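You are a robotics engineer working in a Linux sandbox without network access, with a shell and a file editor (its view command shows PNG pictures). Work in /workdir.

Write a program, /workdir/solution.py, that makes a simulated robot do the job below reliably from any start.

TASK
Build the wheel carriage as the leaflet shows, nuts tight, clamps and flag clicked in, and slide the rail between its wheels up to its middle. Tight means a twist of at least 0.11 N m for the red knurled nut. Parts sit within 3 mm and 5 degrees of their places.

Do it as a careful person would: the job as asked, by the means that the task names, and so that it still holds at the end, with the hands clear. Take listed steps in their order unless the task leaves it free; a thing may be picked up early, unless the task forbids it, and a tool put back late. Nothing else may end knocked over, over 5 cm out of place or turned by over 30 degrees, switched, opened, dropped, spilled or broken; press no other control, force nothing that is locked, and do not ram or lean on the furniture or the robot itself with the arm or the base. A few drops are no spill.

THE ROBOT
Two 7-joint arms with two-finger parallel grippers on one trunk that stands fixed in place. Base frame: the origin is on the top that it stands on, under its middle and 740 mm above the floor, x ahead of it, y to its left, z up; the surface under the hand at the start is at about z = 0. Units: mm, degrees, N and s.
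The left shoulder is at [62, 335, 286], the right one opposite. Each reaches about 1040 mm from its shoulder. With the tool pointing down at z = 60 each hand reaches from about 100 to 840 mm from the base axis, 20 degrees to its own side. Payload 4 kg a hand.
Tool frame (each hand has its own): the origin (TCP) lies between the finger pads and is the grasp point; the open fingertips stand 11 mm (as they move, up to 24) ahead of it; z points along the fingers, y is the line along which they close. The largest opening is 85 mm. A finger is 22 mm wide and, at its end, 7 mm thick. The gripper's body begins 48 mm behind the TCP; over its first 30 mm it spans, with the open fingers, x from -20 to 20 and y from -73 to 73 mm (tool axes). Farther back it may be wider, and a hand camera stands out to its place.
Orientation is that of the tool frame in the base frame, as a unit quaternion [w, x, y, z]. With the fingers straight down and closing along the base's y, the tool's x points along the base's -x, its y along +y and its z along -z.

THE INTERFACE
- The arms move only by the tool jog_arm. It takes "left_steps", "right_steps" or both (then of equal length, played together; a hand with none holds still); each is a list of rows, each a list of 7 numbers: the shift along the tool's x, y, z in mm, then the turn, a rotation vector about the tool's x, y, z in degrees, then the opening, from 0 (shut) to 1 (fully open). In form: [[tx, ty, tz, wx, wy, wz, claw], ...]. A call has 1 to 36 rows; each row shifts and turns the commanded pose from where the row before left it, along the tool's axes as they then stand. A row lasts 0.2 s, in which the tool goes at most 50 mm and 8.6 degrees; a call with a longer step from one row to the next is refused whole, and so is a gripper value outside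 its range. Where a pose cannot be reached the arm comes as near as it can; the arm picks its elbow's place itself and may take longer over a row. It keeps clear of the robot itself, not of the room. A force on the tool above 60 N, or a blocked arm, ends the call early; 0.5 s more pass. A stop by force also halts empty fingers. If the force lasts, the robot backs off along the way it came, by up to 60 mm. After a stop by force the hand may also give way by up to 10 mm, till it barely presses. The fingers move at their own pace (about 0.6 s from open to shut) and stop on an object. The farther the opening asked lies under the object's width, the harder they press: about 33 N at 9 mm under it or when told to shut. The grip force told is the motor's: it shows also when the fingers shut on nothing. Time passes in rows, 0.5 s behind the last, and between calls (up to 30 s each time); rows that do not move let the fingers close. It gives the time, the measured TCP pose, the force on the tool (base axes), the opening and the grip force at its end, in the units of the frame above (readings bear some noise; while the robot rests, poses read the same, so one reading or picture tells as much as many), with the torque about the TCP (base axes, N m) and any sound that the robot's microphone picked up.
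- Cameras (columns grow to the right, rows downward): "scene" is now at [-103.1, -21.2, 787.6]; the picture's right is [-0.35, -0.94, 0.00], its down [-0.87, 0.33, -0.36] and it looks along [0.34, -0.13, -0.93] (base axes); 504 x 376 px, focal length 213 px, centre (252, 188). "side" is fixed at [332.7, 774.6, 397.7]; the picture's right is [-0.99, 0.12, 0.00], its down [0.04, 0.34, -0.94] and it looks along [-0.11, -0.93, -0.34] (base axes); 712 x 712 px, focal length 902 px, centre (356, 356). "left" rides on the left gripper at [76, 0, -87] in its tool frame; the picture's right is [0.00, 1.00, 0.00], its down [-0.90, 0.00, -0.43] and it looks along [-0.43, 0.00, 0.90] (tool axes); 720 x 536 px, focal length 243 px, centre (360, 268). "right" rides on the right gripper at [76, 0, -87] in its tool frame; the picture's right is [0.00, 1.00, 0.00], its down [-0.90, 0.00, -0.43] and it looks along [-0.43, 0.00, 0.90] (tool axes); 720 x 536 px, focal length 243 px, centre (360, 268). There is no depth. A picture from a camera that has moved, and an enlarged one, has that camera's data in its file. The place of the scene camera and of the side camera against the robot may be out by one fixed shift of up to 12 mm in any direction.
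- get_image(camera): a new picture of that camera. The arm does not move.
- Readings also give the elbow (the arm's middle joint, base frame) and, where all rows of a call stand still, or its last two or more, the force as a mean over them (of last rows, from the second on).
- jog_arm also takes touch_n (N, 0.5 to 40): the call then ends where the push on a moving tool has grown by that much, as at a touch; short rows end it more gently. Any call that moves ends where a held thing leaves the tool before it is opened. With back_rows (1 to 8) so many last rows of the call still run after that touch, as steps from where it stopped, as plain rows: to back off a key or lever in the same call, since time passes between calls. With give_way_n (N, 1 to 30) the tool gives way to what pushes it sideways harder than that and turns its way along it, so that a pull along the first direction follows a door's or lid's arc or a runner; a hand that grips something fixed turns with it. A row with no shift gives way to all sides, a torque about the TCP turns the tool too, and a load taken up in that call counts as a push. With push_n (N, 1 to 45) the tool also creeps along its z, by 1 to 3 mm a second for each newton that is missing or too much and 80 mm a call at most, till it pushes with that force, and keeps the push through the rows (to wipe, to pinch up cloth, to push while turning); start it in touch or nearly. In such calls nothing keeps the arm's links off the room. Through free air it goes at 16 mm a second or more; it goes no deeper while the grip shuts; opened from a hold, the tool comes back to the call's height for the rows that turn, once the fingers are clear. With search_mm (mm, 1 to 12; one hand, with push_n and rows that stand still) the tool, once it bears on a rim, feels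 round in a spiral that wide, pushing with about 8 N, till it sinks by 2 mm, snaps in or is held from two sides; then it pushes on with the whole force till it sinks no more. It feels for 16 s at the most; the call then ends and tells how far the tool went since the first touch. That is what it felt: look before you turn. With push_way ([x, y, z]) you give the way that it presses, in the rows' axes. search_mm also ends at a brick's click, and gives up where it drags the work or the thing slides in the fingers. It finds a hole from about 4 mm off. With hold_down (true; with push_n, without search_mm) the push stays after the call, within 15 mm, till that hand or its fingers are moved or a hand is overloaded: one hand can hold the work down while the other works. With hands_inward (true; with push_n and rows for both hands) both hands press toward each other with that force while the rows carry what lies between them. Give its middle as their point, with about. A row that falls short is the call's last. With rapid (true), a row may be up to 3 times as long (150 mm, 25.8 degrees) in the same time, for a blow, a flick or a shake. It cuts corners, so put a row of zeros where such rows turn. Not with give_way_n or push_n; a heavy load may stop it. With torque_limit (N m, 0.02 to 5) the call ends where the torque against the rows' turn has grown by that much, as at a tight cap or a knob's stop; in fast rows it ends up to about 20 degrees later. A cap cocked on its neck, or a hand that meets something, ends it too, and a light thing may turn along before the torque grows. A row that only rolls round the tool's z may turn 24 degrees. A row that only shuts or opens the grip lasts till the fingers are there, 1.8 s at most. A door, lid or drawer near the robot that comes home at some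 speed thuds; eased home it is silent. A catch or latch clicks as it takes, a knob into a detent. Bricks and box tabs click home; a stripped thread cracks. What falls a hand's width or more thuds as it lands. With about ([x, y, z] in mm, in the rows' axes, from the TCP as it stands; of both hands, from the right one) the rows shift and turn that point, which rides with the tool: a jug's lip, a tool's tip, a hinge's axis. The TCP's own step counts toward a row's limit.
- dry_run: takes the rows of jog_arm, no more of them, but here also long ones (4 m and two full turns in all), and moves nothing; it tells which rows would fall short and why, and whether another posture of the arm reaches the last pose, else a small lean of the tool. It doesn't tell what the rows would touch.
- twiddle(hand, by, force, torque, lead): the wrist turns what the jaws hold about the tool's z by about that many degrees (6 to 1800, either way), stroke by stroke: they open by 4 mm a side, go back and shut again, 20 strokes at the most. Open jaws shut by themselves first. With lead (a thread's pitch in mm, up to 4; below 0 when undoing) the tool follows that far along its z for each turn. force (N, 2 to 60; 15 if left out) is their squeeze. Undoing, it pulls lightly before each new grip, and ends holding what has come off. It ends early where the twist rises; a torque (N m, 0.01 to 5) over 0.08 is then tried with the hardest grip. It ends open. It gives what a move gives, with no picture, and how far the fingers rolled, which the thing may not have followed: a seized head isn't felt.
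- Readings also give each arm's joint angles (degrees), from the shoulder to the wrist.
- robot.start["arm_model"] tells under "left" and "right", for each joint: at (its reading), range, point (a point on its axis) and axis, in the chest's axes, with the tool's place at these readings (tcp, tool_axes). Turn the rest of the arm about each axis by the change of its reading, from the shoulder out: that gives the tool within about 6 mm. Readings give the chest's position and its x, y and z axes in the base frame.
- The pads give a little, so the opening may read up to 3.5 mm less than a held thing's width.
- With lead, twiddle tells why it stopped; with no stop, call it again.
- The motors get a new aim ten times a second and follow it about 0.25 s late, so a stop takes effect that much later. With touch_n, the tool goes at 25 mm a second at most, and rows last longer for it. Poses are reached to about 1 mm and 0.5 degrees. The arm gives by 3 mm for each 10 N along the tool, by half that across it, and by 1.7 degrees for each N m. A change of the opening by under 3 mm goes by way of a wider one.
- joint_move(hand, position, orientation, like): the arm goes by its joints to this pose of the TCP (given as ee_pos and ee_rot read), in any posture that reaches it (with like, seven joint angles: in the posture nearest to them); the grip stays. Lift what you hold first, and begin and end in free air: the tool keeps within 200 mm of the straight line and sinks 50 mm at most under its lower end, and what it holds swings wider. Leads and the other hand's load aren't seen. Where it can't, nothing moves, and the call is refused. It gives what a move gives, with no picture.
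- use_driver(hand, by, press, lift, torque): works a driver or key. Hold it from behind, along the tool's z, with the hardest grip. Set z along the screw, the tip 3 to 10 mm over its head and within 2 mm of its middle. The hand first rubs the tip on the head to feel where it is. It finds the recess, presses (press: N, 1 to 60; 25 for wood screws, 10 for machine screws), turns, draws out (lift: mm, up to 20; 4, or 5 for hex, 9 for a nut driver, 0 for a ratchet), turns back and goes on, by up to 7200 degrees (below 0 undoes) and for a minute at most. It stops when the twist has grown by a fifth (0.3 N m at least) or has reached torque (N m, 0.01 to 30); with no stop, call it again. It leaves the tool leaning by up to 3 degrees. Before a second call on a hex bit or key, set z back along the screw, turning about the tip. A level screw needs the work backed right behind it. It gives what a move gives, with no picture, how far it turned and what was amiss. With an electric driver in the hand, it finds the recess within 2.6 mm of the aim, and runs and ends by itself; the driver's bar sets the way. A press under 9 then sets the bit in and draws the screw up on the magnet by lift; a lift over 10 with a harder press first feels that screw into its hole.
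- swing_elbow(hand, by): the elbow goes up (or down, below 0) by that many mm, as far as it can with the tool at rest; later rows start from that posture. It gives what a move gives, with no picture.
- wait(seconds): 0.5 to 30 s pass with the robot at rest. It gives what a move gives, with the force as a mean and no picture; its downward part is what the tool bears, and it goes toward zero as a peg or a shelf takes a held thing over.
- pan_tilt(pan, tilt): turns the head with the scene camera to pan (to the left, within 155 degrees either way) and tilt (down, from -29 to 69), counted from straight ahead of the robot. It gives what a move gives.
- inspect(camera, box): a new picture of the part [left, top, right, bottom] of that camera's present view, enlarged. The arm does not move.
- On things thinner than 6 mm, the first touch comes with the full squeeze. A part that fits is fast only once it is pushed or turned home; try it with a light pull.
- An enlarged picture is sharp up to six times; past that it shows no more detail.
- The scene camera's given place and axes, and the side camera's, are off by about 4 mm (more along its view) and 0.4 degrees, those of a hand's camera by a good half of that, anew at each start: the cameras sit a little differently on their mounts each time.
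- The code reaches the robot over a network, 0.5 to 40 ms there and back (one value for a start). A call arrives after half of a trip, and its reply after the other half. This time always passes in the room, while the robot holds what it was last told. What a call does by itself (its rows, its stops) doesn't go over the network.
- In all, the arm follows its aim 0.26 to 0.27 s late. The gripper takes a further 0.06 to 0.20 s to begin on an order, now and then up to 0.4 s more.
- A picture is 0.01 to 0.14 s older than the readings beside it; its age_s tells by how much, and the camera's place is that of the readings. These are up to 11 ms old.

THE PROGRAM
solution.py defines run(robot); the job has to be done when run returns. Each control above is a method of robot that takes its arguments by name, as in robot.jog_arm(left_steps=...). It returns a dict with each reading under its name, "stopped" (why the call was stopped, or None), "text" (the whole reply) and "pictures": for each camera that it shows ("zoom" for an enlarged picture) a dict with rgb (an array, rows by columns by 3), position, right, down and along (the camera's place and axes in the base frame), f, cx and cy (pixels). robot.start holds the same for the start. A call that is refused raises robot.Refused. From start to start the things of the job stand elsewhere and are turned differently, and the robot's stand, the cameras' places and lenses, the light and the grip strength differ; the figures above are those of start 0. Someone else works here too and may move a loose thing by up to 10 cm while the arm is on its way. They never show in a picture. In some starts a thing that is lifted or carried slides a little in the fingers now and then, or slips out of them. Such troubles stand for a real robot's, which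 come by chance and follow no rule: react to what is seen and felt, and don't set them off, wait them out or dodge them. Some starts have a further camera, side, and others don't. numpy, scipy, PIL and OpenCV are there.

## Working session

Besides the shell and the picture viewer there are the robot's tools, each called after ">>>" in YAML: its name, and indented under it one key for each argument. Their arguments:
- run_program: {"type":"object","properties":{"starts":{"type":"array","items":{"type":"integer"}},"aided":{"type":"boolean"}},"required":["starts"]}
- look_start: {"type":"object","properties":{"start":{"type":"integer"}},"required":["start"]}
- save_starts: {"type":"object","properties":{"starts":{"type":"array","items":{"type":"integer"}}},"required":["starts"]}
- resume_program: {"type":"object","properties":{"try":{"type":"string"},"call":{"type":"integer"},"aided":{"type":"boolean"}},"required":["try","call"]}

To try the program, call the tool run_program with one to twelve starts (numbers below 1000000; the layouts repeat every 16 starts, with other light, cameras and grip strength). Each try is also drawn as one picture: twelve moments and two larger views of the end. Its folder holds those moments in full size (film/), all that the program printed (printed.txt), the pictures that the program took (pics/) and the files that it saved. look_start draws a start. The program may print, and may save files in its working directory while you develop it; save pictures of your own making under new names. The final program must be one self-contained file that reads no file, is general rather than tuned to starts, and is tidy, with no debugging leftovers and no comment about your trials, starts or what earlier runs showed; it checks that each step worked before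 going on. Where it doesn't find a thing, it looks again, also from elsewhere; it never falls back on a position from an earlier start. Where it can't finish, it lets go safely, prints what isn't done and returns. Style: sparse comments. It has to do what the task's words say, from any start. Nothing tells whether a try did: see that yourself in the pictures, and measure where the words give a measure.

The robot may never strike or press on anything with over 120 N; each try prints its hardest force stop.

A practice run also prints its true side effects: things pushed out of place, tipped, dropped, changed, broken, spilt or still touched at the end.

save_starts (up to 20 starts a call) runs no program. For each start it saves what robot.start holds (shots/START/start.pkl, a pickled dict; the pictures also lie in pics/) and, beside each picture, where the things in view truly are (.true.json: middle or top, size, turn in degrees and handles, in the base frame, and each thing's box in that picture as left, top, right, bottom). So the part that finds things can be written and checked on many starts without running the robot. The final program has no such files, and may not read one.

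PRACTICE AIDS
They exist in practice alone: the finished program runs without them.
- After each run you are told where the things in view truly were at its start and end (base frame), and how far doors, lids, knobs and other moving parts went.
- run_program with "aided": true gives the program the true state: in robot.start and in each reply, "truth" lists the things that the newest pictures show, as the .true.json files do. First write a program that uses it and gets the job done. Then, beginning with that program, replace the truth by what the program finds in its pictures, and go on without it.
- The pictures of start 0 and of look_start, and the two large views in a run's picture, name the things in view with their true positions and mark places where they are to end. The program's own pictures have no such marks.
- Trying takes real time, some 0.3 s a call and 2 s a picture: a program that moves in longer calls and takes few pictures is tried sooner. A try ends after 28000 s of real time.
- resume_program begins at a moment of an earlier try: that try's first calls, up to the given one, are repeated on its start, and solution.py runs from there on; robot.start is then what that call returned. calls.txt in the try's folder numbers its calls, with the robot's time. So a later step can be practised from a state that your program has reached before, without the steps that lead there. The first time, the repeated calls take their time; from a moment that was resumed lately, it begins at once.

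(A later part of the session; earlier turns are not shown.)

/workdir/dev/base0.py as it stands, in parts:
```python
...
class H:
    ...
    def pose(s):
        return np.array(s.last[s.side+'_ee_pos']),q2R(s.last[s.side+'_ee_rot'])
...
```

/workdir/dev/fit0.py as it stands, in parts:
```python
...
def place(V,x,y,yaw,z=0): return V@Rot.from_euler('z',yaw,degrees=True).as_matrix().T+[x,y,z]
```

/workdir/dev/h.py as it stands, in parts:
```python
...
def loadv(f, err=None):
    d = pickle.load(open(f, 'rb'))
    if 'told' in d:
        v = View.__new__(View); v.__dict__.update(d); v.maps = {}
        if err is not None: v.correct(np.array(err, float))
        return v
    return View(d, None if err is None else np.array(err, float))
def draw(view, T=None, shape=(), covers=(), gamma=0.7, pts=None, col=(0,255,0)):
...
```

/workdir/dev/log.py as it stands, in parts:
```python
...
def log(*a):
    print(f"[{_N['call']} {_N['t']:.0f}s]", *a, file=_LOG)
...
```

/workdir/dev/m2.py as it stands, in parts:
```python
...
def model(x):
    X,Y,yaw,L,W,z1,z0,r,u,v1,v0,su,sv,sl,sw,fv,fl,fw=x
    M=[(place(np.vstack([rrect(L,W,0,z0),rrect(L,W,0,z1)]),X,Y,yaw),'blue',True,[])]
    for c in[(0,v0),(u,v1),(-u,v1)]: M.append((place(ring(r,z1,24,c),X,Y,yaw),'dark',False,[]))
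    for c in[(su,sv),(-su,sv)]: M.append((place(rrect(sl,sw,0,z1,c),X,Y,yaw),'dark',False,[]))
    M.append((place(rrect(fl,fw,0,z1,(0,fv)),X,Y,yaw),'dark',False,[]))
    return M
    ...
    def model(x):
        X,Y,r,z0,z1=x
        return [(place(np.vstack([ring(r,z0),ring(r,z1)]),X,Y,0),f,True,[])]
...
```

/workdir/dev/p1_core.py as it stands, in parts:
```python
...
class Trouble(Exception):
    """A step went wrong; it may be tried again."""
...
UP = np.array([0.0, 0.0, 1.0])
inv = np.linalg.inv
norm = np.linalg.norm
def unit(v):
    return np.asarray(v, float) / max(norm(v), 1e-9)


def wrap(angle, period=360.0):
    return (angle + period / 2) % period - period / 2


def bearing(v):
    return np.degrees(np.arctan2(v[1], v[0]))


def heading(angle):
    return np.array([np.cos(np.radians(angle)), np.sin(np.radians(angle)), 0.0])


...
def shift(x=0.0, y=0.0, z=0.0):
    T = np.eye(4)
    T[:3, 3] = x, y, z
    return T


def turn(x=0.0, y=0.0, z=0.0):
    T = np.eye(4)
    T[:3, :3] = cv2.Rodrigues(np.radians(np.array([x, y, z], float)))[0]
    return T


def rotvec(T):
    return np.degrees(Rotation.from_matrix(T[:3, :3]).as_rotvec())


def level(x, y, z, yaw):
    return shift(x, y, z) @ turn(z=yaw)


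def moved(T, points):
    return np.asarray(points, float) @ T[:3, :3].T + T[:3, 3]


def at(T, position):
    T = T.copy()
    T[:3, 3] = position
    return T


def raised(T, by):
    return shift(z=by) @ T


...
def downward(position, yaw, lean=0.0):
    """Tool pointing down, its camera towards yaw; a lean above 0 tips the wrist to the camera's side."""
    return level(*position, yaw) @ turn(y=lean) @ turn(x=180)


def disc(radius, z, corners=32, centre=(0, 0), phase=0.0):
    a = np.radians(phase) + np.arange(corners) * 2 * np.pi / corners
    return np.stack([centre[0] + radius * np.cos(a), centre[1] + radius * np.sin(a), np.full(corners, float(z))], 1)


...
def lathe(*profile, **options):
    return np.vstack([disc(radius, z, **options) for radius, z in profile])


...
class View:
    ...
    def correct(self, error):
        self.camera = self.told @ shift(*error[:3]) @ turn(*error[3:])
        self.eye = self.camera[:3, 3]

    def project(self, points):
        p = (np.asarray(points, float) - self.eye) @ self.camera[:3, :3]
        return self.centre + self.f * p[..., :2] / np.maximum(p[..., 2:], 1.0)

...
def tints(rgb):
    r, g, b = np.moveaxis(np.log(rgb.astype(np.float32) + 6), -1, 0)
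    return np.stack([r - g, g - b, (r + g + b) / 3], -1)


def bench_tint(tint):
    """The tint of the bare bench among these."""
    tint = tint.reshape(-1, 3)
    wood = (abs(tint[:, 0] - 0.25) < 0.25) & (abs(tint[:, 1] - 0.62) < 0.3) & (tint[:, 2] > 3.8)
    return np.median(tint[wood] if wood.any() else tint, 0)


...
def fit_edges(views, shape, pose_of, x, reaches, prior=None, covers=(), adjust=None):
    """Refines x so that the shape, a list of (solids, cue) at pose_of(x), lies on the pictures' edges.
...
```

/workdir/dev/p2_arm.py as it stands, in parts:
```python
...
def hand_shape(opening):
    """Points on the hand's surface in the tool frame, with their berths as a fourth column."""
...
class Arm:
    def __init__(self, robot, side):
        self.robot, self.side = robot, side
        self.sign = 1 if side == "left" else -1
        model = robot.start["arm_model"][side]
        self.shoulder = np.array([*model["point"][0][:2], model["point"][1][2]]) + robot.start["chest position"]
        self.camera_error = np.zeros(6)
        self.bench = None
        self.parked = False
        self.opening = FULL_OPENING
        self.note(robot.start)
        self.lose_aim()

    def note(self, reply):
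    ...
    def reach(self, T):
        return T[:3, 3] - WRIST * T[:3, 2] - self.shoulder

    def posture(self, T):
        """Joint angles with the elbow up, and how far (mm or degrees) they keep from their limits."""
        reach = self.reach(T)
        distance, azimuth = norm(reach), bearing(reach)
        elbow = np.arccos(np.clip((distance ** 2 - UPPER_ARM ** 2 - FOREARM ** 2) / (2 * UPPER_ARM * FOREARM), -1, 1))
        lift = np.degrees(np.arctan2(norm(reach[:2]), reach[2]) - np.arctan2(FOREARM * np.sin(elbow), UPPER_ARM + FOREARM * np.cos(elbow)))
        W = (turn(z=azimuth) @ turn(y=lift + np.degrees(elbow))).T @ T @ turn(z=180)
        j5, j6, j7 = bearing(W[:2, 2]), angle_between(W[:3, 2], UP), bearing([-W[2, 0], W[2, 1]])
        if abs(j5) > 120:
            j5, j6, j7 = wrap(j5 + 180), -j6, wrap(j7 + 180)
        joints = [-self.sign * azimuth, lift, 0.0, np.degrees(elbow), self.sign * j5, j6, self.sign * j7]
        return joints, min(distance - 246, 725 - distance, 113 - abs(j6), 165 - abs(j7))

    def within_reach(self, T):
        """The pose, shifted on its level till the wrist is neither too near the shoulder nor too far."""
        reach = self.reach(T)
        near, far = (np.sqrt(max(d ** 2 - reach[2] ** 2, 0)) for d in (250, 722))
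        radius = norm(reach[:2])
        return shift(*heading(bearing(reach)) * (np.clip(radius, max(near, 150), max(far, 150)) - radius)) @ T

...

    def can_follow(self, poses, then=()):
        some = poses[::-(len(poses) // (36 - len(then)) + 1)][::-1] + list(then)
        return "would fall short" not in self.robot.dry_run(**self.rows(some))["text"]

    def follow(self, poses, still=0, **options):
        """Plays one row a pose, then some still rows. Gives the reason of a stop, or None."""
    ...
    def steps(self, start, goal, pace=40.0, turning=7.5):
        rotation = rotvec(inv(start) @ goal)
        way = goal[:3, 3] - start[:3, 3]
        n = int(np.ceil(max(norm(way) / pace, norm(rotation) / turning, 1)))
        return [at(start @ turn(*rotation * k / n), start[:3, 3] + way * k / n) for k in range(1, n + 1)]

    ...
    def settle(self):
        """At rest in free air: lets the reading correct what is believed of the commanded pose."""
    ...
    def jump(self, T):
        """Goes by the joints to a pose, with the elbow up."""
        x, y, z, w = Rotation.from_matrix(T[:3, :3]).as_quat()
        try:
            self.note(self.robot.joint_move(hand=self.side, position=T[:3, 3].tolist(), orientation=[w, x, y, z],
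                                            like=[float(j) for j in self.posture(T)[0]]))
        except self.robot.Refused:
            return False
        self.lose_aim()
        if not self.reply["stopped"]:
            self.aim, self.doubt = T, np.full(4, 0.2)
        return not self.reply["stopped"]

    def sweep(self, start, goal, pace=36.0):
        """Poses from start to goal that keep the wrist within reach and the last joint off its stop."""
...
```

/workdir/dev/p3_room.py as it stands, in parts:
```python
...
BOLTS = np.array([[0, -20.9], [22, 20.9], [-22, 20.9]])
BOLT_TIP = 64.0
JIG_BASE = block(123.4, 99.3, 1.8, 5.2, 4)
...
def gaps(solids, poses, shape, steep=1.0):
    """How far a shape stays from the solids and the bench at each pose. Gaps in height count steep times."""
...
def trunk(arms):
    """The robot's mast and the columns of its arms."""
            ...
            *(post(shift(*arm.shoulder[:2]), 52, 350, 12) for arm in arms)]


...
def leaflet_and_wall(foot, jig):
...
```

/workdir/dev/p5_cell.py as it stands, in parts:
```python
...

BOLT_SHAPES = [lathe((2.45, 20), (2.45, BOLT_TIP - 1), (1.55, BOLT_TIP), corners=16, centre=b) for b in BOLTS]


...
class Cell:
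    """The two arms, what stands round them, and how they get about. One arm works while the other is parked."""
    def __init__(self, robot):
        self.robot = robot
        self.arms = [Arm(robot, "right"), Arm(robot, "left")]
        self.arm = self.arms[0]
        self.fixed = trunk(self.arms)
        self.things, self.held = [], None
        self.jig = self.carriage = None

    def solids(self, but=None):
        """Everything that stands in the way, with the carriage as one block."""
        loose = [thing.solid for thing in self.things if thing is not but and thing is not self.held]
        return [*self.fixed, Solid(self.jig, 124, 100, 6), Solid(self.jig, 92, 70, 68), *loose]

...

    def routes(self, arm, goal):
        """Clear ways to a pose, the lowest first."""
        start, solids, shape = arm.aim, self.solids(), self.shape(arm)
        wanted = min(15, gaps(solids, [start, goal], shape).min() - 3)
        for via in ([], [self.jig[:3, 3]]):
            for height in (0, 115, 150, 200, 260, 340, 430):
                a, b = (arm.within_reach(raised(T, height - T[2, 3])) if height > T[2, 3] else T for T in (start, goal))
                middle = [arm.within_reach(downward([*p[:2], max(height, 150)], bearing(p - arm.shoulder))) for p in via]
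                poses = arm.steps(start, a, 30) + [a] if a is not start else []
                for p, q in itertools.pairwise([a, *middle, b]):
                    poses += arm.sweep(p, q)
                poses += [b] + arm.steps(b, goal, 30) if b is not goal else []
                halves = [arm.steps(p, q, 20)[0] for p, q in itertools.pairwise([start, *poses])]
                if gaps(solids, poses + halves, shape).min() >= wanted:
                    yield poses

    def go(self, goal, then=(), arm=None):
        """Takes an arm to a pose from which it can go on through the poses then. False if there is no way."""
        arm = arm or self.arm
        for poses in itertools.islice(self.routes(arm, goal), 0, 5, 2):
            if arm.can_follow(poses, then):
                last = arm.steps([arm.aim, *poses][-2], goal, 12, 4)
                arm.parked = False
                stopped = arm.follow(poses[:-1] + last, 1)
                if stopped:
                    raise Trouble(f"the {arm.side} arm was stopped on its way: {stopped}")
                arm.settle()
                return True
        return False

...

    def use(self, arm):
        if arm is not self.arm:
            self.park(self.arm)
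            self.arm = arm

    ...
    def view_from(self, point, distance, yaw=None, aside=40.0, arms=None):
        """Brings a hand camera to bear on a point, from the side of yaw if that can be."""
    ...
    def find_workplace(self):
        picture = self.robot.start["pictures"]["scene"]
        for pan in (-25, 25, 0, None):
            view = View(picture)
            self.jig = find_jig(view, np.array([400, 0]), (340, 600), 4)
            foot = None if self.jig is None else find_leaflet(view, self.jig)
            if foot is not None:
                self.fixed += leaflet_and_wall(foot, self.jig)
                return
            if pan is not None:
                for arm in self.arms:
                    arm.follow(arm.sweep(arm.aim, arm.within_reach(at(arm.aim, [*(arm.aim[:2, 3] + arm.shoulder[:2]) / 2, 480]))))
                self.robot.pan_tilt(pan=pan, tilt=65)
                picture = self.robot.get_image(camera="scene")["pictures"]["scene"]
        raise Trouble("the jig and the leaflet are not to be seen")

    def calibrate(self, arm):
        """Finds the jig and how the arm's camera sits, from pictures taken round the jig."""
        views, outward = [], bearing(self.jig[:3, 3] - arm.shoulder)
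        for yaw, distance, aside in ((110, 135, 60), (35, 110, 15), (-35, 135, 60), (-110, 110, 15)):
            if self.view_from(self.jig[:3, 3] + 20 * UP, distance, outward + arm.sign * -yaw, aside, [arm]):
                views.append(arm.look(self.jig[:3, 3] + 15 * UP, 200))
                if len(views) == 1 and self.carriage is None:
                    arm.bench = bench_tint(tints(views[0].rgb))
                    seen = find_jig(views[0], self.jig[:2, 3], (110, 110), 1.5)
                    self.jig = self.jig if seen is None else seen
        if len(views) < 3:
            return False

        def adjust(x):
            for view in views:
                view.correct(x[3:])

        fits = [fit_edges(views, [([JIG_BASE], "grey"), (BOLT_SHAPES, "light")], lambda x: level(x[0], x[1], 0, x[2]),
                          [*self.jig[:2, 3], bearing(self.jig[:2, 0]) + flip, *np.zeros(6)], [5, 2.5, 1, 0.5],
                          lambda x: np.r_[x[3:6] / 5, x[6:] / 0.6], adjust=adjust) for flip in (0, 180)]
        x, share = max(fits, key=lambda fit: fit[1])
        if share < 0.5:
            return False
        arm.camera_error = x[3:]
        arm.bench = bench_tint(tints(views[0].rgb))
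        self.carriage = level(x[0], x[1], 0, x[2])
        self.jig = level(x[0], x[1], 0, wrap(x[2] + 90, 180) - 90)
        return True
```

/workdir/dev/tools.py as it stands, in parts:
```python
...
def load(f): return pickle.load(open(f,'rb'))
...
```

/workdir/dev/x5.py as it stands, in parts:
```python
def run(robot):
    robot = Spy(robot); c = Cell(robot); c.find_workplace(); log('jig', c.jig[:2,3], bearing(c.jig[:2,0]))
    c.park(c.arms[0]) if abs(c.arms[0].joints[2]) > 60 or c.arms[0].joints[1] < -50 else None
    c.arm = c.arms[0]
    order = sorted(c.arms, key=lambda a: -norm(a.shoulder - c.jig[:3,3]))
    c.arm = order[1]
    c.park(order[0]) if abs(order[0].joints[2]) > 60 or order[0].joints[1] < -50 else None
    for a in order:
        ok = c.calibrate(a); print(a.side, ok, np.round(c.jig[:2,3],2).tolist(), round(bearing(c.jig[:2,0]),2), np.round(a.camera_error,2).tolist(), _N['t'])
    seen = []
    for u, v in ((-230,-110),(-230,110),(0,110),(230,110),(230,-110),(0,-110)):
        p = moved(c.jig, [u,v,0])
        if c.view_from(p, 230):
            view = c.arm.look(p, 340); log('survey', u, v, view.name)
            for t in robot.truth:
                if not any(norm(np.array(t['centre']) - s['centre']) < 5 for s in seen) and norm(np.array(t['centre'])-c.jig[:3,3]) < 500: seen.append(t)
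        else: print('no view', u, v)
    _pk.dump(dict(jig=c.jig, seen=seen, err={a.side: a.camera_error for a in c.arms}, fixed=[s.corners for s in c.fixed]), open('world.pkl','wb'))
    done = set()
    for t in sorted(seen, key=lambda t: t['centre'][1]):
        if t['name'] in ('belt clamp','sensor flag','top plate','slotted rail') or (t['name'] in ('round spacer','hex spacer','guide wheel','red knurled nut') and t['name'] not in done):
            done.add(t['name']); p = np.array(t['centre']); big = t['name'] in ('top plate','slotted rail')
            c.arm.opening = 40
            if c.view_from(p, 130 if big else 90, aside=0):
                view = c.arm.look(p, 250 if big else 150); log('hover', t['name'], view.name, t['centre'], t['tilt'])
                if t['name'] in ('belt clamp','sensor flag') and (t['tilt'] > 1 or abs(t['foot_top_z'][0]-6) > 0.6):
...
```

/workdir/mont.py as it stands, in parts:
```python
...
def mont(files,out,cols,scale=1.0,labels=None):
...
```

View /workdir/runs/017_start9/film.png

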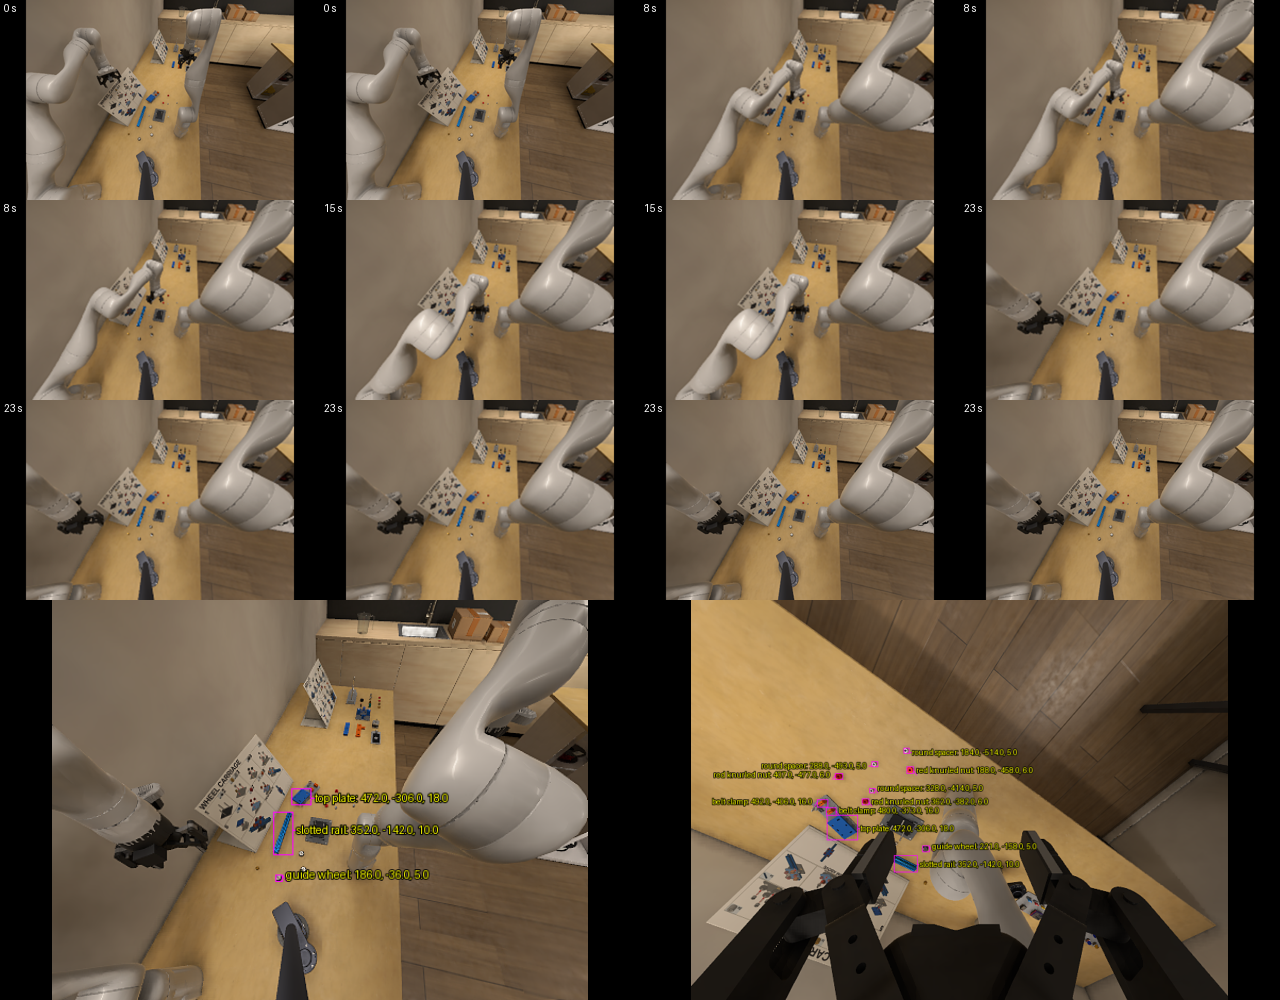

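```bash
cd /workdir; cat > dev/t_ik.py <<'EOF'
exec(open('/workdir/dev/h.py').read())
import re
st = pickle.load(open('shots/1/start.pkl','rb'))
print(st['arm_model']['left'])
class R: start = st
def chain(model, q):
    T = shift(*st['chest position']); pts=[]; axes=[]
    for p,a,d in zip(model['point'], model['axis'], np.array(q)-model['at']):
        pts.append(moved(T,p)); axes.append(T[:3,:3]@a)
        T = T @ shift(*p) @ turn(*unit(a)*d) @ shift(*-np.array(p))
    E = shift(*model['tcp']); E[:3,:3]=np.array(model['tool_axes']).T
    return np.array(pts), np.array(axes), T@E
def track(model,q,poses,w=np.ones(7),k=0,q0=None):
    q=np.array(q,float)
    for G in poses:
        for it in range(3):
            P,A,T = chain(model,q)
            J = np.vstack([np.cross(A,T[:3,3]-P).T/1000, A.T])
            e = np.r_[(G[:3,3]-T[:3,3])/1000, np.radians(rotvec(G@inv(T)))]
            Ji = w[:,None]*np.linalg.pinv(J*w)
            q += np.degrees(Ji@e)
    return q
for run,s in (('017_start1',1),('017_start9',9)):
    st = pickle.load(open(f'shots/{s}/start.pkl','rb')); R.start=st
    arms={x:Arm(R,x) for x in ('left','right')}
    last={x:(arms[x].aim,arms[x].joints) for x in arms}
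    for l in open(f'runs/{run}/log.txt'):
        m=re.search(r'go (\w+) \[(.*?)\] yaw (\S+) swing (\d+) True .* J \[(.*)\]',l)
        if not m: continue
        side=m[1]; G=downward(np.array(m[2].split(),float),float(m[3])); J=np.array(m[5].split(),float)
        a=arms[side]; q=track(st['arm_model'][side], last[side][1], a.sweep(last[side][0],G))
        print(side,m[4],J.astype(int),(q-J).round().astype(int)); last[side]=(G,J)
EOF
python3 dev/t_ik.py
```

```text
{'at': [34.42, 24.9, 68.4, 85.7, -23.15, 85.0, -145.87], 'range': [[-175.0, 175.0], [-126.0, 126.0], [-175.0, 175.0], [2.0, 145.0], [-175.0, 175.0], [-117.0, 117.0], [-175.0, 175.0]], 'point': [[60.0, 330.0, -128.3], [63.0, 334.4, 0.0], [139.7, 289.6, 190.9], [215.9, 234.6, 379.2], [390.9, 346.1, 358.6], [478.4, 405.1, 349.5], [478.6, 405.0, 182.0]], 'axis': [[0.0, 0.0, -1.0], [0.5653, 0.8249, 0.0], [0.3474, -0.238, 0.907], [-0.4876, 0.7803, 0.3915], [0.8248, 0.5588, -0.0866], [-0.5609, 0.8279, -0.0001], [0.0005, 0.0002, -1.0]], 'slides': [False, False, False, False, False, False, False], 'tcp': [478.6, 405.0, 40.0], 'tool_axes': [[-1.0, 0.0002, -0.0005], [0.0002, 1.0, 0.0002], [0.0005, 0.0002, -1.0]]}
left 0 [  3 -40  33  95  23 117 -66] [ 43 -15 -15   0  -1  19 -53]
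right 0 [ 32  34 -29  93  19  57 100] [1 1 1 0 0 0 1]
right 0 [ 52  30  -8 102   5  48  30] [-1  0 -1  0  1  0  0]
right 0 [ 70  24   9 107  -5  49 -36] [1 0 1 0 0 0 1]
right 0 [ 79  34  28  99 -20  52 -95] [ 0 -1  0  1  1  0  0]
right 0 [-11 -34  34  95  20 113 -52] [ 70 -23 -22   0  -4  28 -88]
left 0 [ 61  22  27 112 -14  49 132] [11  3 16  1 -8  2 10]
left 0 [ 83  25  47 121 -26  44  65] [-1 -1 -1  0  1  0 -1]
left 0 [110  25  73 125 -32  51  -3] [0 1 1 0 0 1 0]
left 0 [103  46  83 119 -52  66 -56] [-1  0  0  0  0  0  0]
left 12 [114  27 116 129 -19  76 -46] [18  3 22  6 -2 -6  4]
left 0 [ 76  24  85 114 -26  66 -40] [-2 -5 -7  0  5 -2 -6]
left 0 [ 88  39  76  95 -39  78 -66] [0 0 1 0 0 0 1]
left 0 [ 80  57  67  49 -51  96 -96] [0 0 0 0 0 0 0]
left 0 [ 103   41   48   73  -30   79 -117] [  9   9  25   0 -17   9  11]
left 0 [ 121   10   57  116   -9   59 -119] [ 1  0  3  0 -1  1  1]
left 0 [ 83  51  44  78 -36  65 -95] [0 0 0 0 0 0 0]
left 0 [ 48  48 -24  76  21  60 135] [ 0  0  0  0 -1  0  0]
left 0 [ 47  46 -18  77  15  59 113] [ 0  0  1  0 -1  0  0]
left 0 [ 55  37 -17  99  15  46 101] [ 0  0 -1  0  0  0  0]
left 0 [ 40  43 -18  76  14  64 121] [0 0 0 0 0 0 0]
left 0 [ 30  35 -18 103  15  44 125] [-1  0  0  0  0  0  0]
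left 0 [ 25  33 -11  95   8  53 111] [ 0  0  0  0 -1  0  0]
left 12 [ 61  22 -15 133   8  38  66] [  0  -7   1  11   1 -16   0]
left 0 [  9  31 -12 111   9  39 124] [-1  0 -1  0  2  0 -2]
right 0 [-40 -25  29  95  12 106 -30] [-2  0 -1  0  0  0  2]
left 0 [ 69  59  10  38  -8  84 118] [ 0  0  1  0 -1 -1  1]
left 0 [ 80  53  24  58 -20  72  48] [ 0  0  0  0  0  1 -1]
left 0 [ 93  50  41  67 -32  74 -18] [ 0  0 -1  0  1  0 -1]
left 0 [ 91  62  55  52 -46  83 -89] [ 0  0 -1  1  0  0  0]
```

```bash
cd /workdir; python3 - <<'EOF'
s=open('dev/h.py').read()
s=s.replace("""    if 'told' in d:
""","""    if 'jpg' in d: d['rgb'] = cv2.imdecode(d.pop('jpg'), 1)[..., ::-1].copy()
    if 'told' in d:
""")
open('dev/h.py','w').write(s)
EOF
cat > dev/t_cal.py <<'EOF'
exec(open('/workdir/dev/h.py').read())
run=sys.argv[1]; ims=[]
W=pickle.load(open(f'{run}/world.pkl','rb'))
for ks in ((1,2,3,4),(5,6,7,8)):
    views=[loadv(f'{run}/v{k:03d}.pkl') for k in ks]
    def adjust(x):
        for v in views: v.correct(x[3:])
    shape=[([JIG_BASE], "grey"), (BOLT_SHAPES, "light")]
    for sh in (shape, shape[:1], shape[1:]):
        x,share=fit_edges(views, sh, lambda x: level(x[0], x[1], 0, x[2]), [*W['jig'][:2,3], bearing(W['jig'][:2,0]), *W['err'][views[0].side]], [2.5, 1, 0.5], lambda x: np.r_[x[3:6] / 5, x[6:] / 0.6], adjust=adjust)
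        print(views[0].side, x, round(share,2))
        if sh is shape: ims+=[draw(v, level(x[0],x[1],0,x[2]), shape).crop((110,60,610,476)) for v in views]
    print([(t['name'],t['centre']) for t in views[0].truth if 'carr' in t['name']])
mont(ims,'v/a.png',4,0.8)
EOF
python3 dev/t_cal.py runs/017_start1
```

```text
right [295.29  59.82 -89.83   0.66   1.55  -0.83   0.31  -0.01  -0.28] 0.84
right [295.28  59.83 -89.82   0.49   1.67  -0.78   0.34   0.03  -0.27] 0.95
right [295.26  59.85 -90.05   0.6    1.09  -3.31  -0.03  -0.06  -0.09] 0.54
[]
left [294.2   60.53 -90.05   1.04   1.86  -0.87   0.34   0.08   0.22] 0.86
left [294.19  60.52 -90.04   0.88   2.11  -0.79   0.4    0.12   0.22] 0.97
left [294.25  60.55 -90.01   1.11   0.84  -2.88  -0.11   0.07   0.12] 0.55
[]
```

View /workdir/v/a.png

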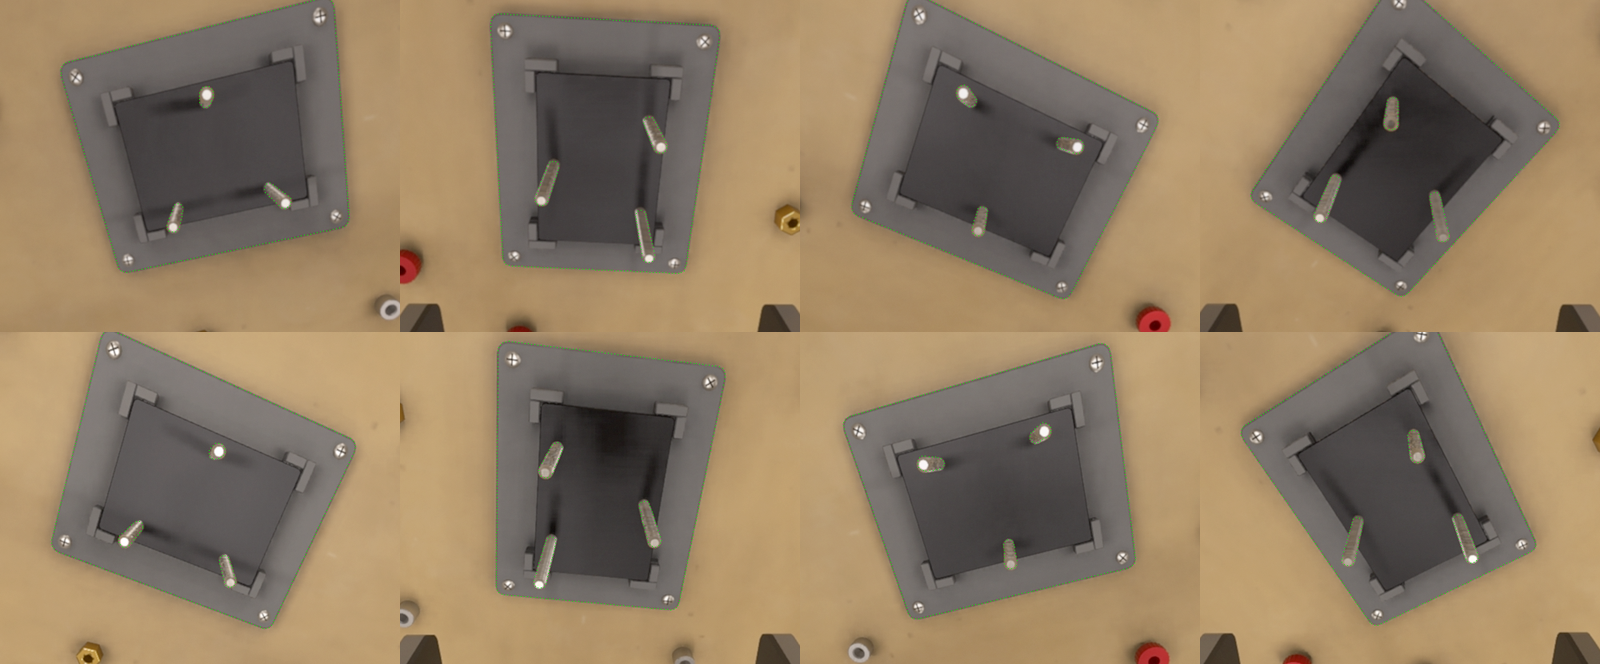

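```bash
cd /workdir; cat > dev/t_cal2.py <<'EOF'
exec(open('/workdir/dev/h.py').read())
for run,kk in (('runs/017_start1',((1,2,3,4),(5,6,7,8))),):
  W=pickle.load(open(f'{run}/world.pkl','rb'))
  for ks in kk:
    views=[loadv(f'{run}/v{k:03d}.pkl') for k in ks]
    def adjust(x):
        for v in views: v.correct(x[3:])
    x,share=fit_edges(views, [([JIG_BASE], "grey")], lambda x: level(x[0], x[1], 0, x[2]), [*W['jig'][:2,3], bearing(W['jig'][:2,0]), *W['err'][views[0].side]], [2.5, 1, 0.5], lambda x: np.r_[x[3:6] / 5, x[6:] / 0.6], adjust=adjust)
    adjust(x)
    for r in (2.1,2.3,2.45,2.6):
      for cue in ('light',None):
        B=[lathe((r, 24), (r, BOLT_TIP - .7), (r-.7, BOLT_TIP), corners=16, centre=b) for b in BOLTS]
        y,s=fit_edges(views,[(B,cue)],lambda y: level(y[0],y[1],y[3],y[2]),[*x[:3],0],[1.5,.8,.5])
        print(r,cue,y-np.r_[x[:3],0],round(s,2))
    # top discs
    for r in (1.5,1.8,2.1):
        B=[disc(r, BOLT_TIP, 16, b) for b in BOLTS]
        y,s=fit_edges(views[:3],[(B,'light')],lambda y: level(y[0],y[1],y[3],y[2]),[*x[:3],0],[1.,.5,.5]); print('disc',r,y-np.r_[x[:3],0],round(s,2))
v=views[1]; p=v.project(moved(level(x[0],x[1],0,x[2]),[22,20.9,50])); 
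mont([draw(v,level(x[0],x[1],0,x[2]),sh).crop((int(p[0])-60,int(p[1])-70,int(p[0])+60,int(p[1])+70)) for sh in ([],[(BOLT_SHAPES,'')])],'v/a.png',2,4)
EOF
python3 dev/t_cal2.py
```

```text
2.1 light [ 0.13 -0.31  0.3  -0.1 ] 0.25
2.1 None [ 0.14 -0.32  0.28 -0.17] 0.3
2.3 light [ 0.09 -0.15  0.03 -0.51] 0.31
2.3 None [ 0.1  -0.16 -0.01 -0.54] 0.28
2.45 light [ 0.03 -0.05 -0.07 -1.24] 0.48
2.45 None [ 0.04 -0.04 -0.11 -1.32] 0.47
2.6 light [ 0.04 -0.03  0.05 -1.9 ] 0.62
2.6 None [ 0.03 -0.01  0.01 -1.74] 0.63
disc 1.5 [-0.01 -0.04 -0.02  1.03] 0.57
disc 1.8 [-0.02 -0.04  0.01  0.78] 0.63
disc 2.1 [ 0.16 -0.13  0.05 -0.22] 0.36
2.1 light [ 0.07 -0.11  0.16  0.62] 0.23
2.1 None [-0.03 -0.02  0.15  0.65] 0.25
2.3 light [ 0.05 -0.12  0.21 -0.02] 0.34
2.3 None [ 0.03 -0.07  0.13 -0.11] 0.33
2.45 light [ 0.1   0.09  0.02 -0.97] 0.52
2.45 None [ 0.1   0.04  0.06 -1.  ] 0.53
2.6 light [ 0.06  0.16 -0.07 -1.57] 0.6
2.6 None [ 0.08  0.17 -0.04 -1.57] 0.63
disc 1.5 [-0.    0.19  0.    1.44] 0.59
disc 1.8 [0.   0.23 0.01 1.22] 0.46
disc 2.1 [-0.06 -0.11 -0.1   0.42] 0.42
```

View /workdir/v/a.png

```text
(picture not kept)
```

```bash
cd /workdir
python3 - <<'EOF'
s=open('dev/p2_arm.py').read()
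s=s.replace('''        model = robot.start["arm_model"][side]
        self.shoulder = np.array([*model["point"][0][:2], model["point"][1][2]]) + robot.start["chest position"]
        self.camera_error = np.zeros(6)
        self.bench = None
''','''        self.model = {key: np.array(value) for key, value in robot.start["arm_model"][side].items()}
        self.chest = shift(*robot.start["chest position"])
        self.shoulder = moved(self.chest, [*self.model["point"][0, :2], self.model["point"][1, 2]])
        self.camera_error = np.zeros(6)
        self.bench = self.carriage = None
''')
s=s.replace('''    def within_reach(self, T):''','''    def chain(self, joints):
        """A point on each joint's axis, the axes, and the tool's pose."""
        T, points, axes = self.chest, [], []
        for point, axis, angle in zip(self.model["point"], self.model["axis"], joints - self.model["at"]):
            points.append(moved(T, point))
            axes.append(T[:3, :3] @ axis)
            step = turn(*axis * angle)
            T = T @ at(step, point - step[:3, :3] @ point)
        tool = shift(*self.model["tcp"])
        tool[:3, :3] = self.model["tool_axes"].T
        return np.array(points), np.array(axes), T @ tool

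    def track(self, joints, goal):
        """The joint angles after a row to goal; the arm gets there with the least motion of its joints."""
        for _ in range(2):
            points, axes, T = self.chain(joints)
            jacobian = np.vstack([np.cross(axes, T[:3, 3] - points).T / 1000, axes.T])
            miss = np.r_[np.degrees(goal[:3, 3] - T[:3, 3]) / 1000, rotvec(goal @ inv(T))]
            joints = joints + jacobian.T @ np.linalg.solve(jacobian @ jacobian.T + 1e-5 * np.eye(6), miss)
        return joints

    def leeway(self, joints):
        low, high = self.model["range"].T
        return np.minimum(joints - low, high - joints).min()

    def sag(self, joints):
        """How far the elbow is from its highest place."""
        points, _, tool = self.chain(joints)
        return norm(points[3] - self.chain(self.posture(tool)[0])[0][3])

    def links(self, joints):
        """The upper arm and the forearm as points with berths."""
        points = self.chain(joints)[0]
        line = np.vstack([np.linspace(points[1], points[3], 5)[1:], np.linspace(points[3], points[5], 4)[1:]])
        return np.c_[line, np.full(len(line), 55)]

    def lift_elbow(self):
        self.note(self.robot.swing_elbow(hand=self.side, by=300))

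    def within_reach(self, T):''')
s=s.replace("joints = [-self.sign * azimuth, lift, 0.0, np.degrees(elbow), self.sign * j5, j6, self.sign * j7]","joints = np.array([-self.sign * azimuth, lift, 0.0, np.degrees(elbow), self.sign * j5, j6, self.sign * j7])")
s=s.replace('''    def can_follow(self, poses, then=()):
        some = poses[::-(len(poses) // (36 - len(then)) + 1)][::-1] + list(then)
''','''    def can_follow(self, poses):
        some = poses[::-(len(poses) // 36 + 1)][::-1]
''')
s=s.replace('like=[float(j) for j in self.posture(T)[0]]','like=self.posture(T)[0].tolist()')
open('dev/p2_arm.py','w').write(s)

s=open('dev/p5_cell.py').read()
a=s.index('    def go(self'); b=s.index('    def use(self')
s=s[:a]+'''    def legs(self, arm, poses):
        """Splits a way where the elbow has to be lifted. None if the arm would not stay clear even so."""
        def room(joints):
            return gaps(self.furniture, [shift()], arm.links(joints))[0]

        def fine(joints):
            return arm.leeway(joints) > 2 and room(joints) >= wanted and arm.sag(joints) < sag

        wanted, sag = min(20, room(arm.joints) - 3), max(280, arm.sag(arm.joints) + 20)
        legs, joints = [[]], arm.joints
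        for last, T in itertools.pairwise([arm.aim, *poses]):
            joints = arm.track(joints, T)
            if not fine(joints):
                joints = arm.track(arm.posture(last)[0], T)
                if not fine(joints) or len(legs) > 3:
                    return None
                legs.append([])
            legs[-1].append(T)
        return legs + [[]] * int(arm.sag(joints) > 170 or arm.leeway(joints) < 8 and arm.sag(joints) > 40)

    def go(self, goal, then=(), arm=None):
        """Takes an arm to a pose from which it can go on through the poses then. False if there is no way."""
        arm = arm or self.arm
        for least in (0, 150, 260):
            ways = (self.legs(arm, poses[:-1] + arm.steps([arm.aim, *poses][-2], goal, 12, 4)) for poses in self.routes(arm, goal, least))
            legs = next(filter(None, ways), None)
            if legs is None:
                return False
            for k, leg in enumerate(legs):
                if k:
                    arm.lift_elbow()
                if leg and not arm.can_follow(leg):
                    break
                arm.parked = False
                if leg and (stopped := arm.follow(leg, 1)):
                    raise Trouble(f"the {arm.side} arm was stopped on its way: {stopped}")
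            else:
                arm.settle()
                return not then or arm.can_follow(list(then))
        return False

    def unfold(self, arm):
        """An arm that stands bent the other way round is brought into the usual posture."""
        if arm.joints[1] < 0 and abs(wrap(arm.joints[0] - arm.posture(arm.pose)[0][0])) > 90:
            high = raised(arm.aim, 400 - arm.aim[2, 3])
            arm.line(high)
            arm.jump(downward(high[:3, 3], bearing(arm.reach(high))))

    def park(self, arm):
        spots = [downward([*(arm.shoulder + 230 * heading(a))[:2], 400], a) for a in arm.sign * np.array([80, 55, 30, 0, -25, -45, -60])]
        roomy = gaps(self.furniture, [shift(*60 * self.jig[:3, 1]) @ T for T in spots], hand_shape(85)) > 0
        clear = gaps(self.furniture, spots, hand_shape(85)) > 15
        if not (arm.parked or any(self.go(spots[k], arm=arm) for k in np.argsort(~roomy, kind="stable") if clear[k])):
            raise Trouble(f"the {arm.side} arm finds no way to its rest")
        arm.parked = True

'''+s[b:]
s=s.replace('''    def routes(self, arm, goal):
        """Clear ways to a pose, the lowest first."""''','''    def routes(self, arm, goal, least):
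        """Ways to a pose on which the hand stays clear, the lowest first."""''')
s=s.replace("for height in (0, 115, 150, 200, 260, 340, 430):","for height in [h for h in (0, 115, 150, 200, 260, 340, 400) if h >= least]:")
s=s.replace("self.fixed = trunk(self.arms)","self.trunk, self.furniture = trunk(self.arms), []")
s=s.replace("return [*self.fixed, Solid","return [*self.trunk, *self.furniture, Solid")
s=s.replace("self.fixed += leaflet_and_wall(foot, self.jig)","self.furniture = leaflet_and_wall(foot, self.jig)")
s=s.replace("self.jig = self.carriage = None","self.jig = None")
s=s.replace("if len(views) == 1 and self.carriage is None:\n                    arm.bench = bench_tint(tints(views[0].rgb))\n","if len(views) == 1:\n")
s=s.replace("self.carriage = level(x[0], x[1], 0, x[2])","arm.carriage = level(x[0], x[1], 0, x[2])")
s=s.replace('''BOLT_SHAPES = [lathe((2.45, 20), (2.45, BOLT_TIP - 1), (1.55, BOLT_TIP), corners=16, centre=b) for b in BOLTS]
''','''def bolt_shapes(lows):
    return [lathe((2.55, low), (2.55, BOLT_TIP - 1), (1.55, BOLT_TIP), corners=16, centre=b) for b, low in zip(BOLTS, lows)]

''').replace("(BOLT_SHAPES, \"light\")","(bolt_shapes([16] * 3), \"light\")")
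open('dev/p5_cell.py','w').write(s)
s=open('dev/x5.py').read()
a=s.index("    c.park(c.arms[0]) if"); b=s.index("    for a in order")
s=s[:a]+'''    for a in c.arms: c.unfold(a)
    order = sorted(c.arms, key=lambda a: -norm(a.shoulder - c.jig[:3,3]))
    c.arm = order[1]
'''+s[b:]
s=s.replace("fixed=[s.corners for s in c.fixed]","furniture=[s.__dict__ for s in c.furniture]")
open('dev/x5.py','w').write(s)
EOF
cat > dev/t_cal2.py <<'EOF'
exec(open('/workdir/dev/h.py').read())
for run,kk in (('runs/017_start1',((1,2,3,4),(5,6,7,8))),):
  W=pickle.load(open(f'{run}/world.pkl','rb'))
  for ks in kk:
    views=[loadv(f'{run}/v{k:03d}.pkl') for k in ks]
    def adjust(x):
        for v in views: v.correct(x[3:])
    x,share=fit_edges(views, [([JIG_BASE], "grey")], lambda x: level(x[0], x[1], 0, x[2]), [*W['jig'][:2,3], bearing(W['jig'][:2,0]), *W['err'][views[0].side]], [2.5, 1, 0.5], lambda x: np.r_[x[3:6] / 5, x[6:] / 0.6], adjust=adjust)
    adjust(x)
    y,s=fit_edges(views,[(bolt_shapes([16]*3),'light')],lambda y: level(y[0],y[1],y[3],y[2]),[*x[:3],0],[1.5,.8,.5]); print(y-np.r_[x[:3],0],round(s,2))
    for v in views:
        y,s=fit_edges([v],[(bolt_shapes([16]*3),'light')],lambda y: level(y[0],y[1],0,y[2]),x[:3],[1.5,.8,.5]); print('   ',y-x[:3],round(s,2))
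EOF
python3 dev/t_cal2.py
cat > dev/fake.py <<'EOF'
"""kinematic stand-in for offline planning tests"""
class Fake:
    class Refused(Exception): pass
    def __init__(self, s):
        self.start = pickle.load(open(f'/workdir/shots/{s}/start.pkl','rb')); self.t=0; self.lifts=0
        self.k = {x: Arm(self, x) for x in ('left','right')}
        self.q = {x: self.k[x].joints for x in self.k}; self.T = {x: self.k[x].pose for x in self.k}; self.w={x:85. for x in self.k}; self.trail=[]
    def reply(self, text=''):
        r = dict(stopped=None, text=text, time_s=self.t)
        for x in self.k:
            a,b,c,w = Rotation.from_matrix(self.T[x][:3,:3]).as_quat()
            r.update({x+'_ee_pos': self.T[x][:3,3], x+'_ee_rot': [w,a,b,c], x+'_ft_force':[0,0,0], x+'_torque':[0,0,0], x+'_grip_width': self.w[x], x+'_joint angles': self.q[x]})
        return r
    def play(self, k, real):
        x = 'left' if 'left_steps' in k else 'right'; a=self.k[x]; T,q=self.T[x],self.q[x]; bad=False
        for r in k[x+'_steps']:
            G = T@shift(*r[:3])@turn(*r[3:6])
            if real: assert norm(r[:3])<=50 and norm(r[3:6])<=8.6, r
            for P in a.steps(T,G): q=a.track(q,P)
            T=G; bad |= a.leeway(q)<0 or norm(a.chain(q)[2][:3,3]-T[:3,3])>3
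            if real: self.trail.append((x,q)); self.t+=.2; self.w[x]=r[6]*85
        if real: self.T[x],self.q[x]=T,q; self.t+=.5
        return self.reply(('out of reach' if real else 'would fall short') if bad else '')
    def jog_arm(self, **k): return self.play(k, True)
    def dry_run(self, **k): return self.play(k, False)
    def swing_elbow(self, hand, by):
        a=self.k[hand]; self.q[hand]=a.track(a.posture(self.T[hand])[0], self.T[hand]); self.t+=2; self.lifts+=1; return self.reply()
    def joint_move(self, hand, position, orientation, like):
        w,x,y,z=orientation; T=shift(*position); T[:3,:3]=Rotation.from_quat([x,y,z,w]).as_matrix(); a=self.k[hand]
        P=np.array([a.chain(q)[2][:3,3] for q in np.linspace(self.q[hand],like,10)]); print('jump',hand,P.round().astype(int).tolist())
        self.T[hand]=T; self.q[hand]=a.track(np.array(like),T); self.t+=4; return self.reply()
EOF
cat > dev/t_plan.py <<'EOF'
exec(open('/workdir/dev/h.py').read()); exec(open('dev/fake.py').read())
import time
for s in range(16):
    t0=time.time(); r=Fake(s); c=Cell(r); c.find_workplace()
    for a in c.arms: c.unfold(a)
    order = sorted(c.arms, key=lambda a: -norm(a.shoulder - c.jig[:3,3])); c.arm=order[1]; out=[]
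    try:
        for arm in order:
            outward = bearing(c.jig[:3, 3] - arm.shoulder)
            for yaw, distance, aside in ((110, 135, 60), (35, 110, 15), (-35, 135, 60), (-110, 110, 15)):
                out.append(int(c.view_from(c.jig[:3, 3] + 20 * UP, distance, outward + arm.sign * -yaw, aside, [arm])))
        for u, v in ((-230,-110),(-230,110),(0,110),(230,110),(230,-110),(0,-110)):
            out.append(c.arm.side[0] if c.view_from(moved(c.jig,[u,v,0]),230) else '-')
        c.park(c.arm)
    except Trouble as e: out.append(str(e))
    g=min(gaps(c.furniture,[shift()],r.k[x].links(q))[0] for x,q in r.trail)
    print(s,out,round(r.t),'lifts',r.lifts,'link gap',round(g),[round(bearing(a.reach(a.aim))) for a in c.arms],round(time.time()-t0,1))
EOF
python3 dev/t_plan.py
```

```text
[ 0.   -0.02 -0.02 -0.03] 0.69
    [ 0.21 -0.05  0.02] 0.71
    [ 0.03 -0.    0.03] 0.79
    [-0.23 -0.14  0.06] 0.78
    [-0.15  0.21 -0.19] 0.74
[ 0.1   0.15 -0.01  0.44] 0.66
    [ 0.27  0.21 -0.05] 0.71
    [ 0.06  0.36 -0.1 ] 0.94
    [-0.39  0.19  0.01] 0.79
    [-0.05 -0.27 -0.18] 0.84
jump right [[409, -358, 400], [389, -370, 434], [371, -372, 460], [358, -367, 477], [352, -358, 484], [355, -349, 481], [364, -342, 469], [378, -341, 450], [394, -346, 426], [409, -357, 400]]
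0 [1, 1, 1, 1, 1, 1, 1, 1, 'l', 'l', 'l', 'l', 'l', 'l'] 82 lifts 4 link gap -15 [-80, 80] 1.8
1 [1, 1, 1, 1, 1, 1, 1, 1, 'l', 'l', 'l', 'l', 'l', 'l'] 72 lifts 5 link gap -15 [-80, 80] 1.7
2 [1, 1, 1, 1, 1, 1, 1, 1, 'l', 'l', 'l', 'l', 'l', 'l'] 74 lifts 4 link gap -15 [-80, 80] 1.9
3 [1, 1, 1, 1, 1, 1, 1, 1, 'r', 'r', 'r', 'r', 'r', 'r'] 64 lifts 1 link gap -15 [-80, -45] 1.9
4 [1, 1, 1, 1, 1, 1, 1, 1, 'r', 'r', 'r', 'r', 'r', 'r'] 57 lifts 1 link gap -15 [-80, -25] 1.7
jump right [[420, -345, 400], [399, -359, 438], [379, -363, 466], [365, -358, 485], [358, -348, 493], [360, -337, 489], [371, -329, 476], [386, -327, 455], [403, -332, 428], [420, -344, 400]]
5 [1, 1, 1, 1, 1, 1, 1, 1, 'l', 'l', 'l', 'l', 'l', 'l'] 80 lifts 3 link gap -15 [-80, 80] 1.9
6 [1, 1, 1, 1, 1, 1, 1, 1, 'r', 'r', 'r', 'r', 'r', 'r'] 57 lifts 2 link gap -15 [-80, -45] 1.6
7 [1, 1, 1, 1, 1, 1, 1, 1, 'r', 'r', 'r', 'r', 'r', 'r'] 56 lifts 1 link gap -15 [-80, -25] 1.7
8 [1, 1, 1, 1, 1, 1, 1, 1, 'l', 'l', 'l', 'l', 'l', 'l'] 78 lifts 6 link gap -15 [-80, 80] 1.8
9 [1, 1, 1, 1, 1, 1, 1, 1, 'r', 'r', 'r', 'r', 'r', 'r'] 72 lifts 2 link gap -15 [-80, -45] 2.0
10 [1, 1, 1, 1, 1, 1, 1, 1, 'r', 'r', 'r', 'r', 'r', 'r'] 56 lifts 1 link gap -15 [-80, -45] 1.7
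11 [1, 1, 1, 1, 1, 1, 1, 1, 'l', 'l', 'l', 'l', 'l', 'l'] 73 lifts 4 link gap -15 [-80, 80] 1.7
12 [1, 1, 1, 1, 1, 1, 1, 1, 'r', 'r', 'r', 'r', 'r', 'r'] 58 lifts 1 link gap -15 [-80, -45] 1.7
13 [1, 1, 1, 1, 1, 1, 1, 1, 'r', 'r', 'r', 'r', 'r', 'r'] 77 lifts 4 link gap -15 [-80, 80] 1.8
14 [1, 1, 1, 1, 1, 1, 1, 1, 'r', 'r', 'r', 'r', 'r', 'r'] 77 lifts 2 link gap -15 [-80, 80] 1.8
jump left [[409, 358, 400], [389, 369, 434], [371, 372, 461], [358, 367, 478], [352, 358, 484], [355, 348, 481], [364, 342, 469], [378, 341, 450], [394, 345, 426], [410, 356, 400]]
15 [1, 1, 1, 1, 1, 1, 1, 1, 'l', 'l', 'l', 'l', 'l', 'l'] 65 lifts 3 link gap -15 [25, 80] 1.6
```

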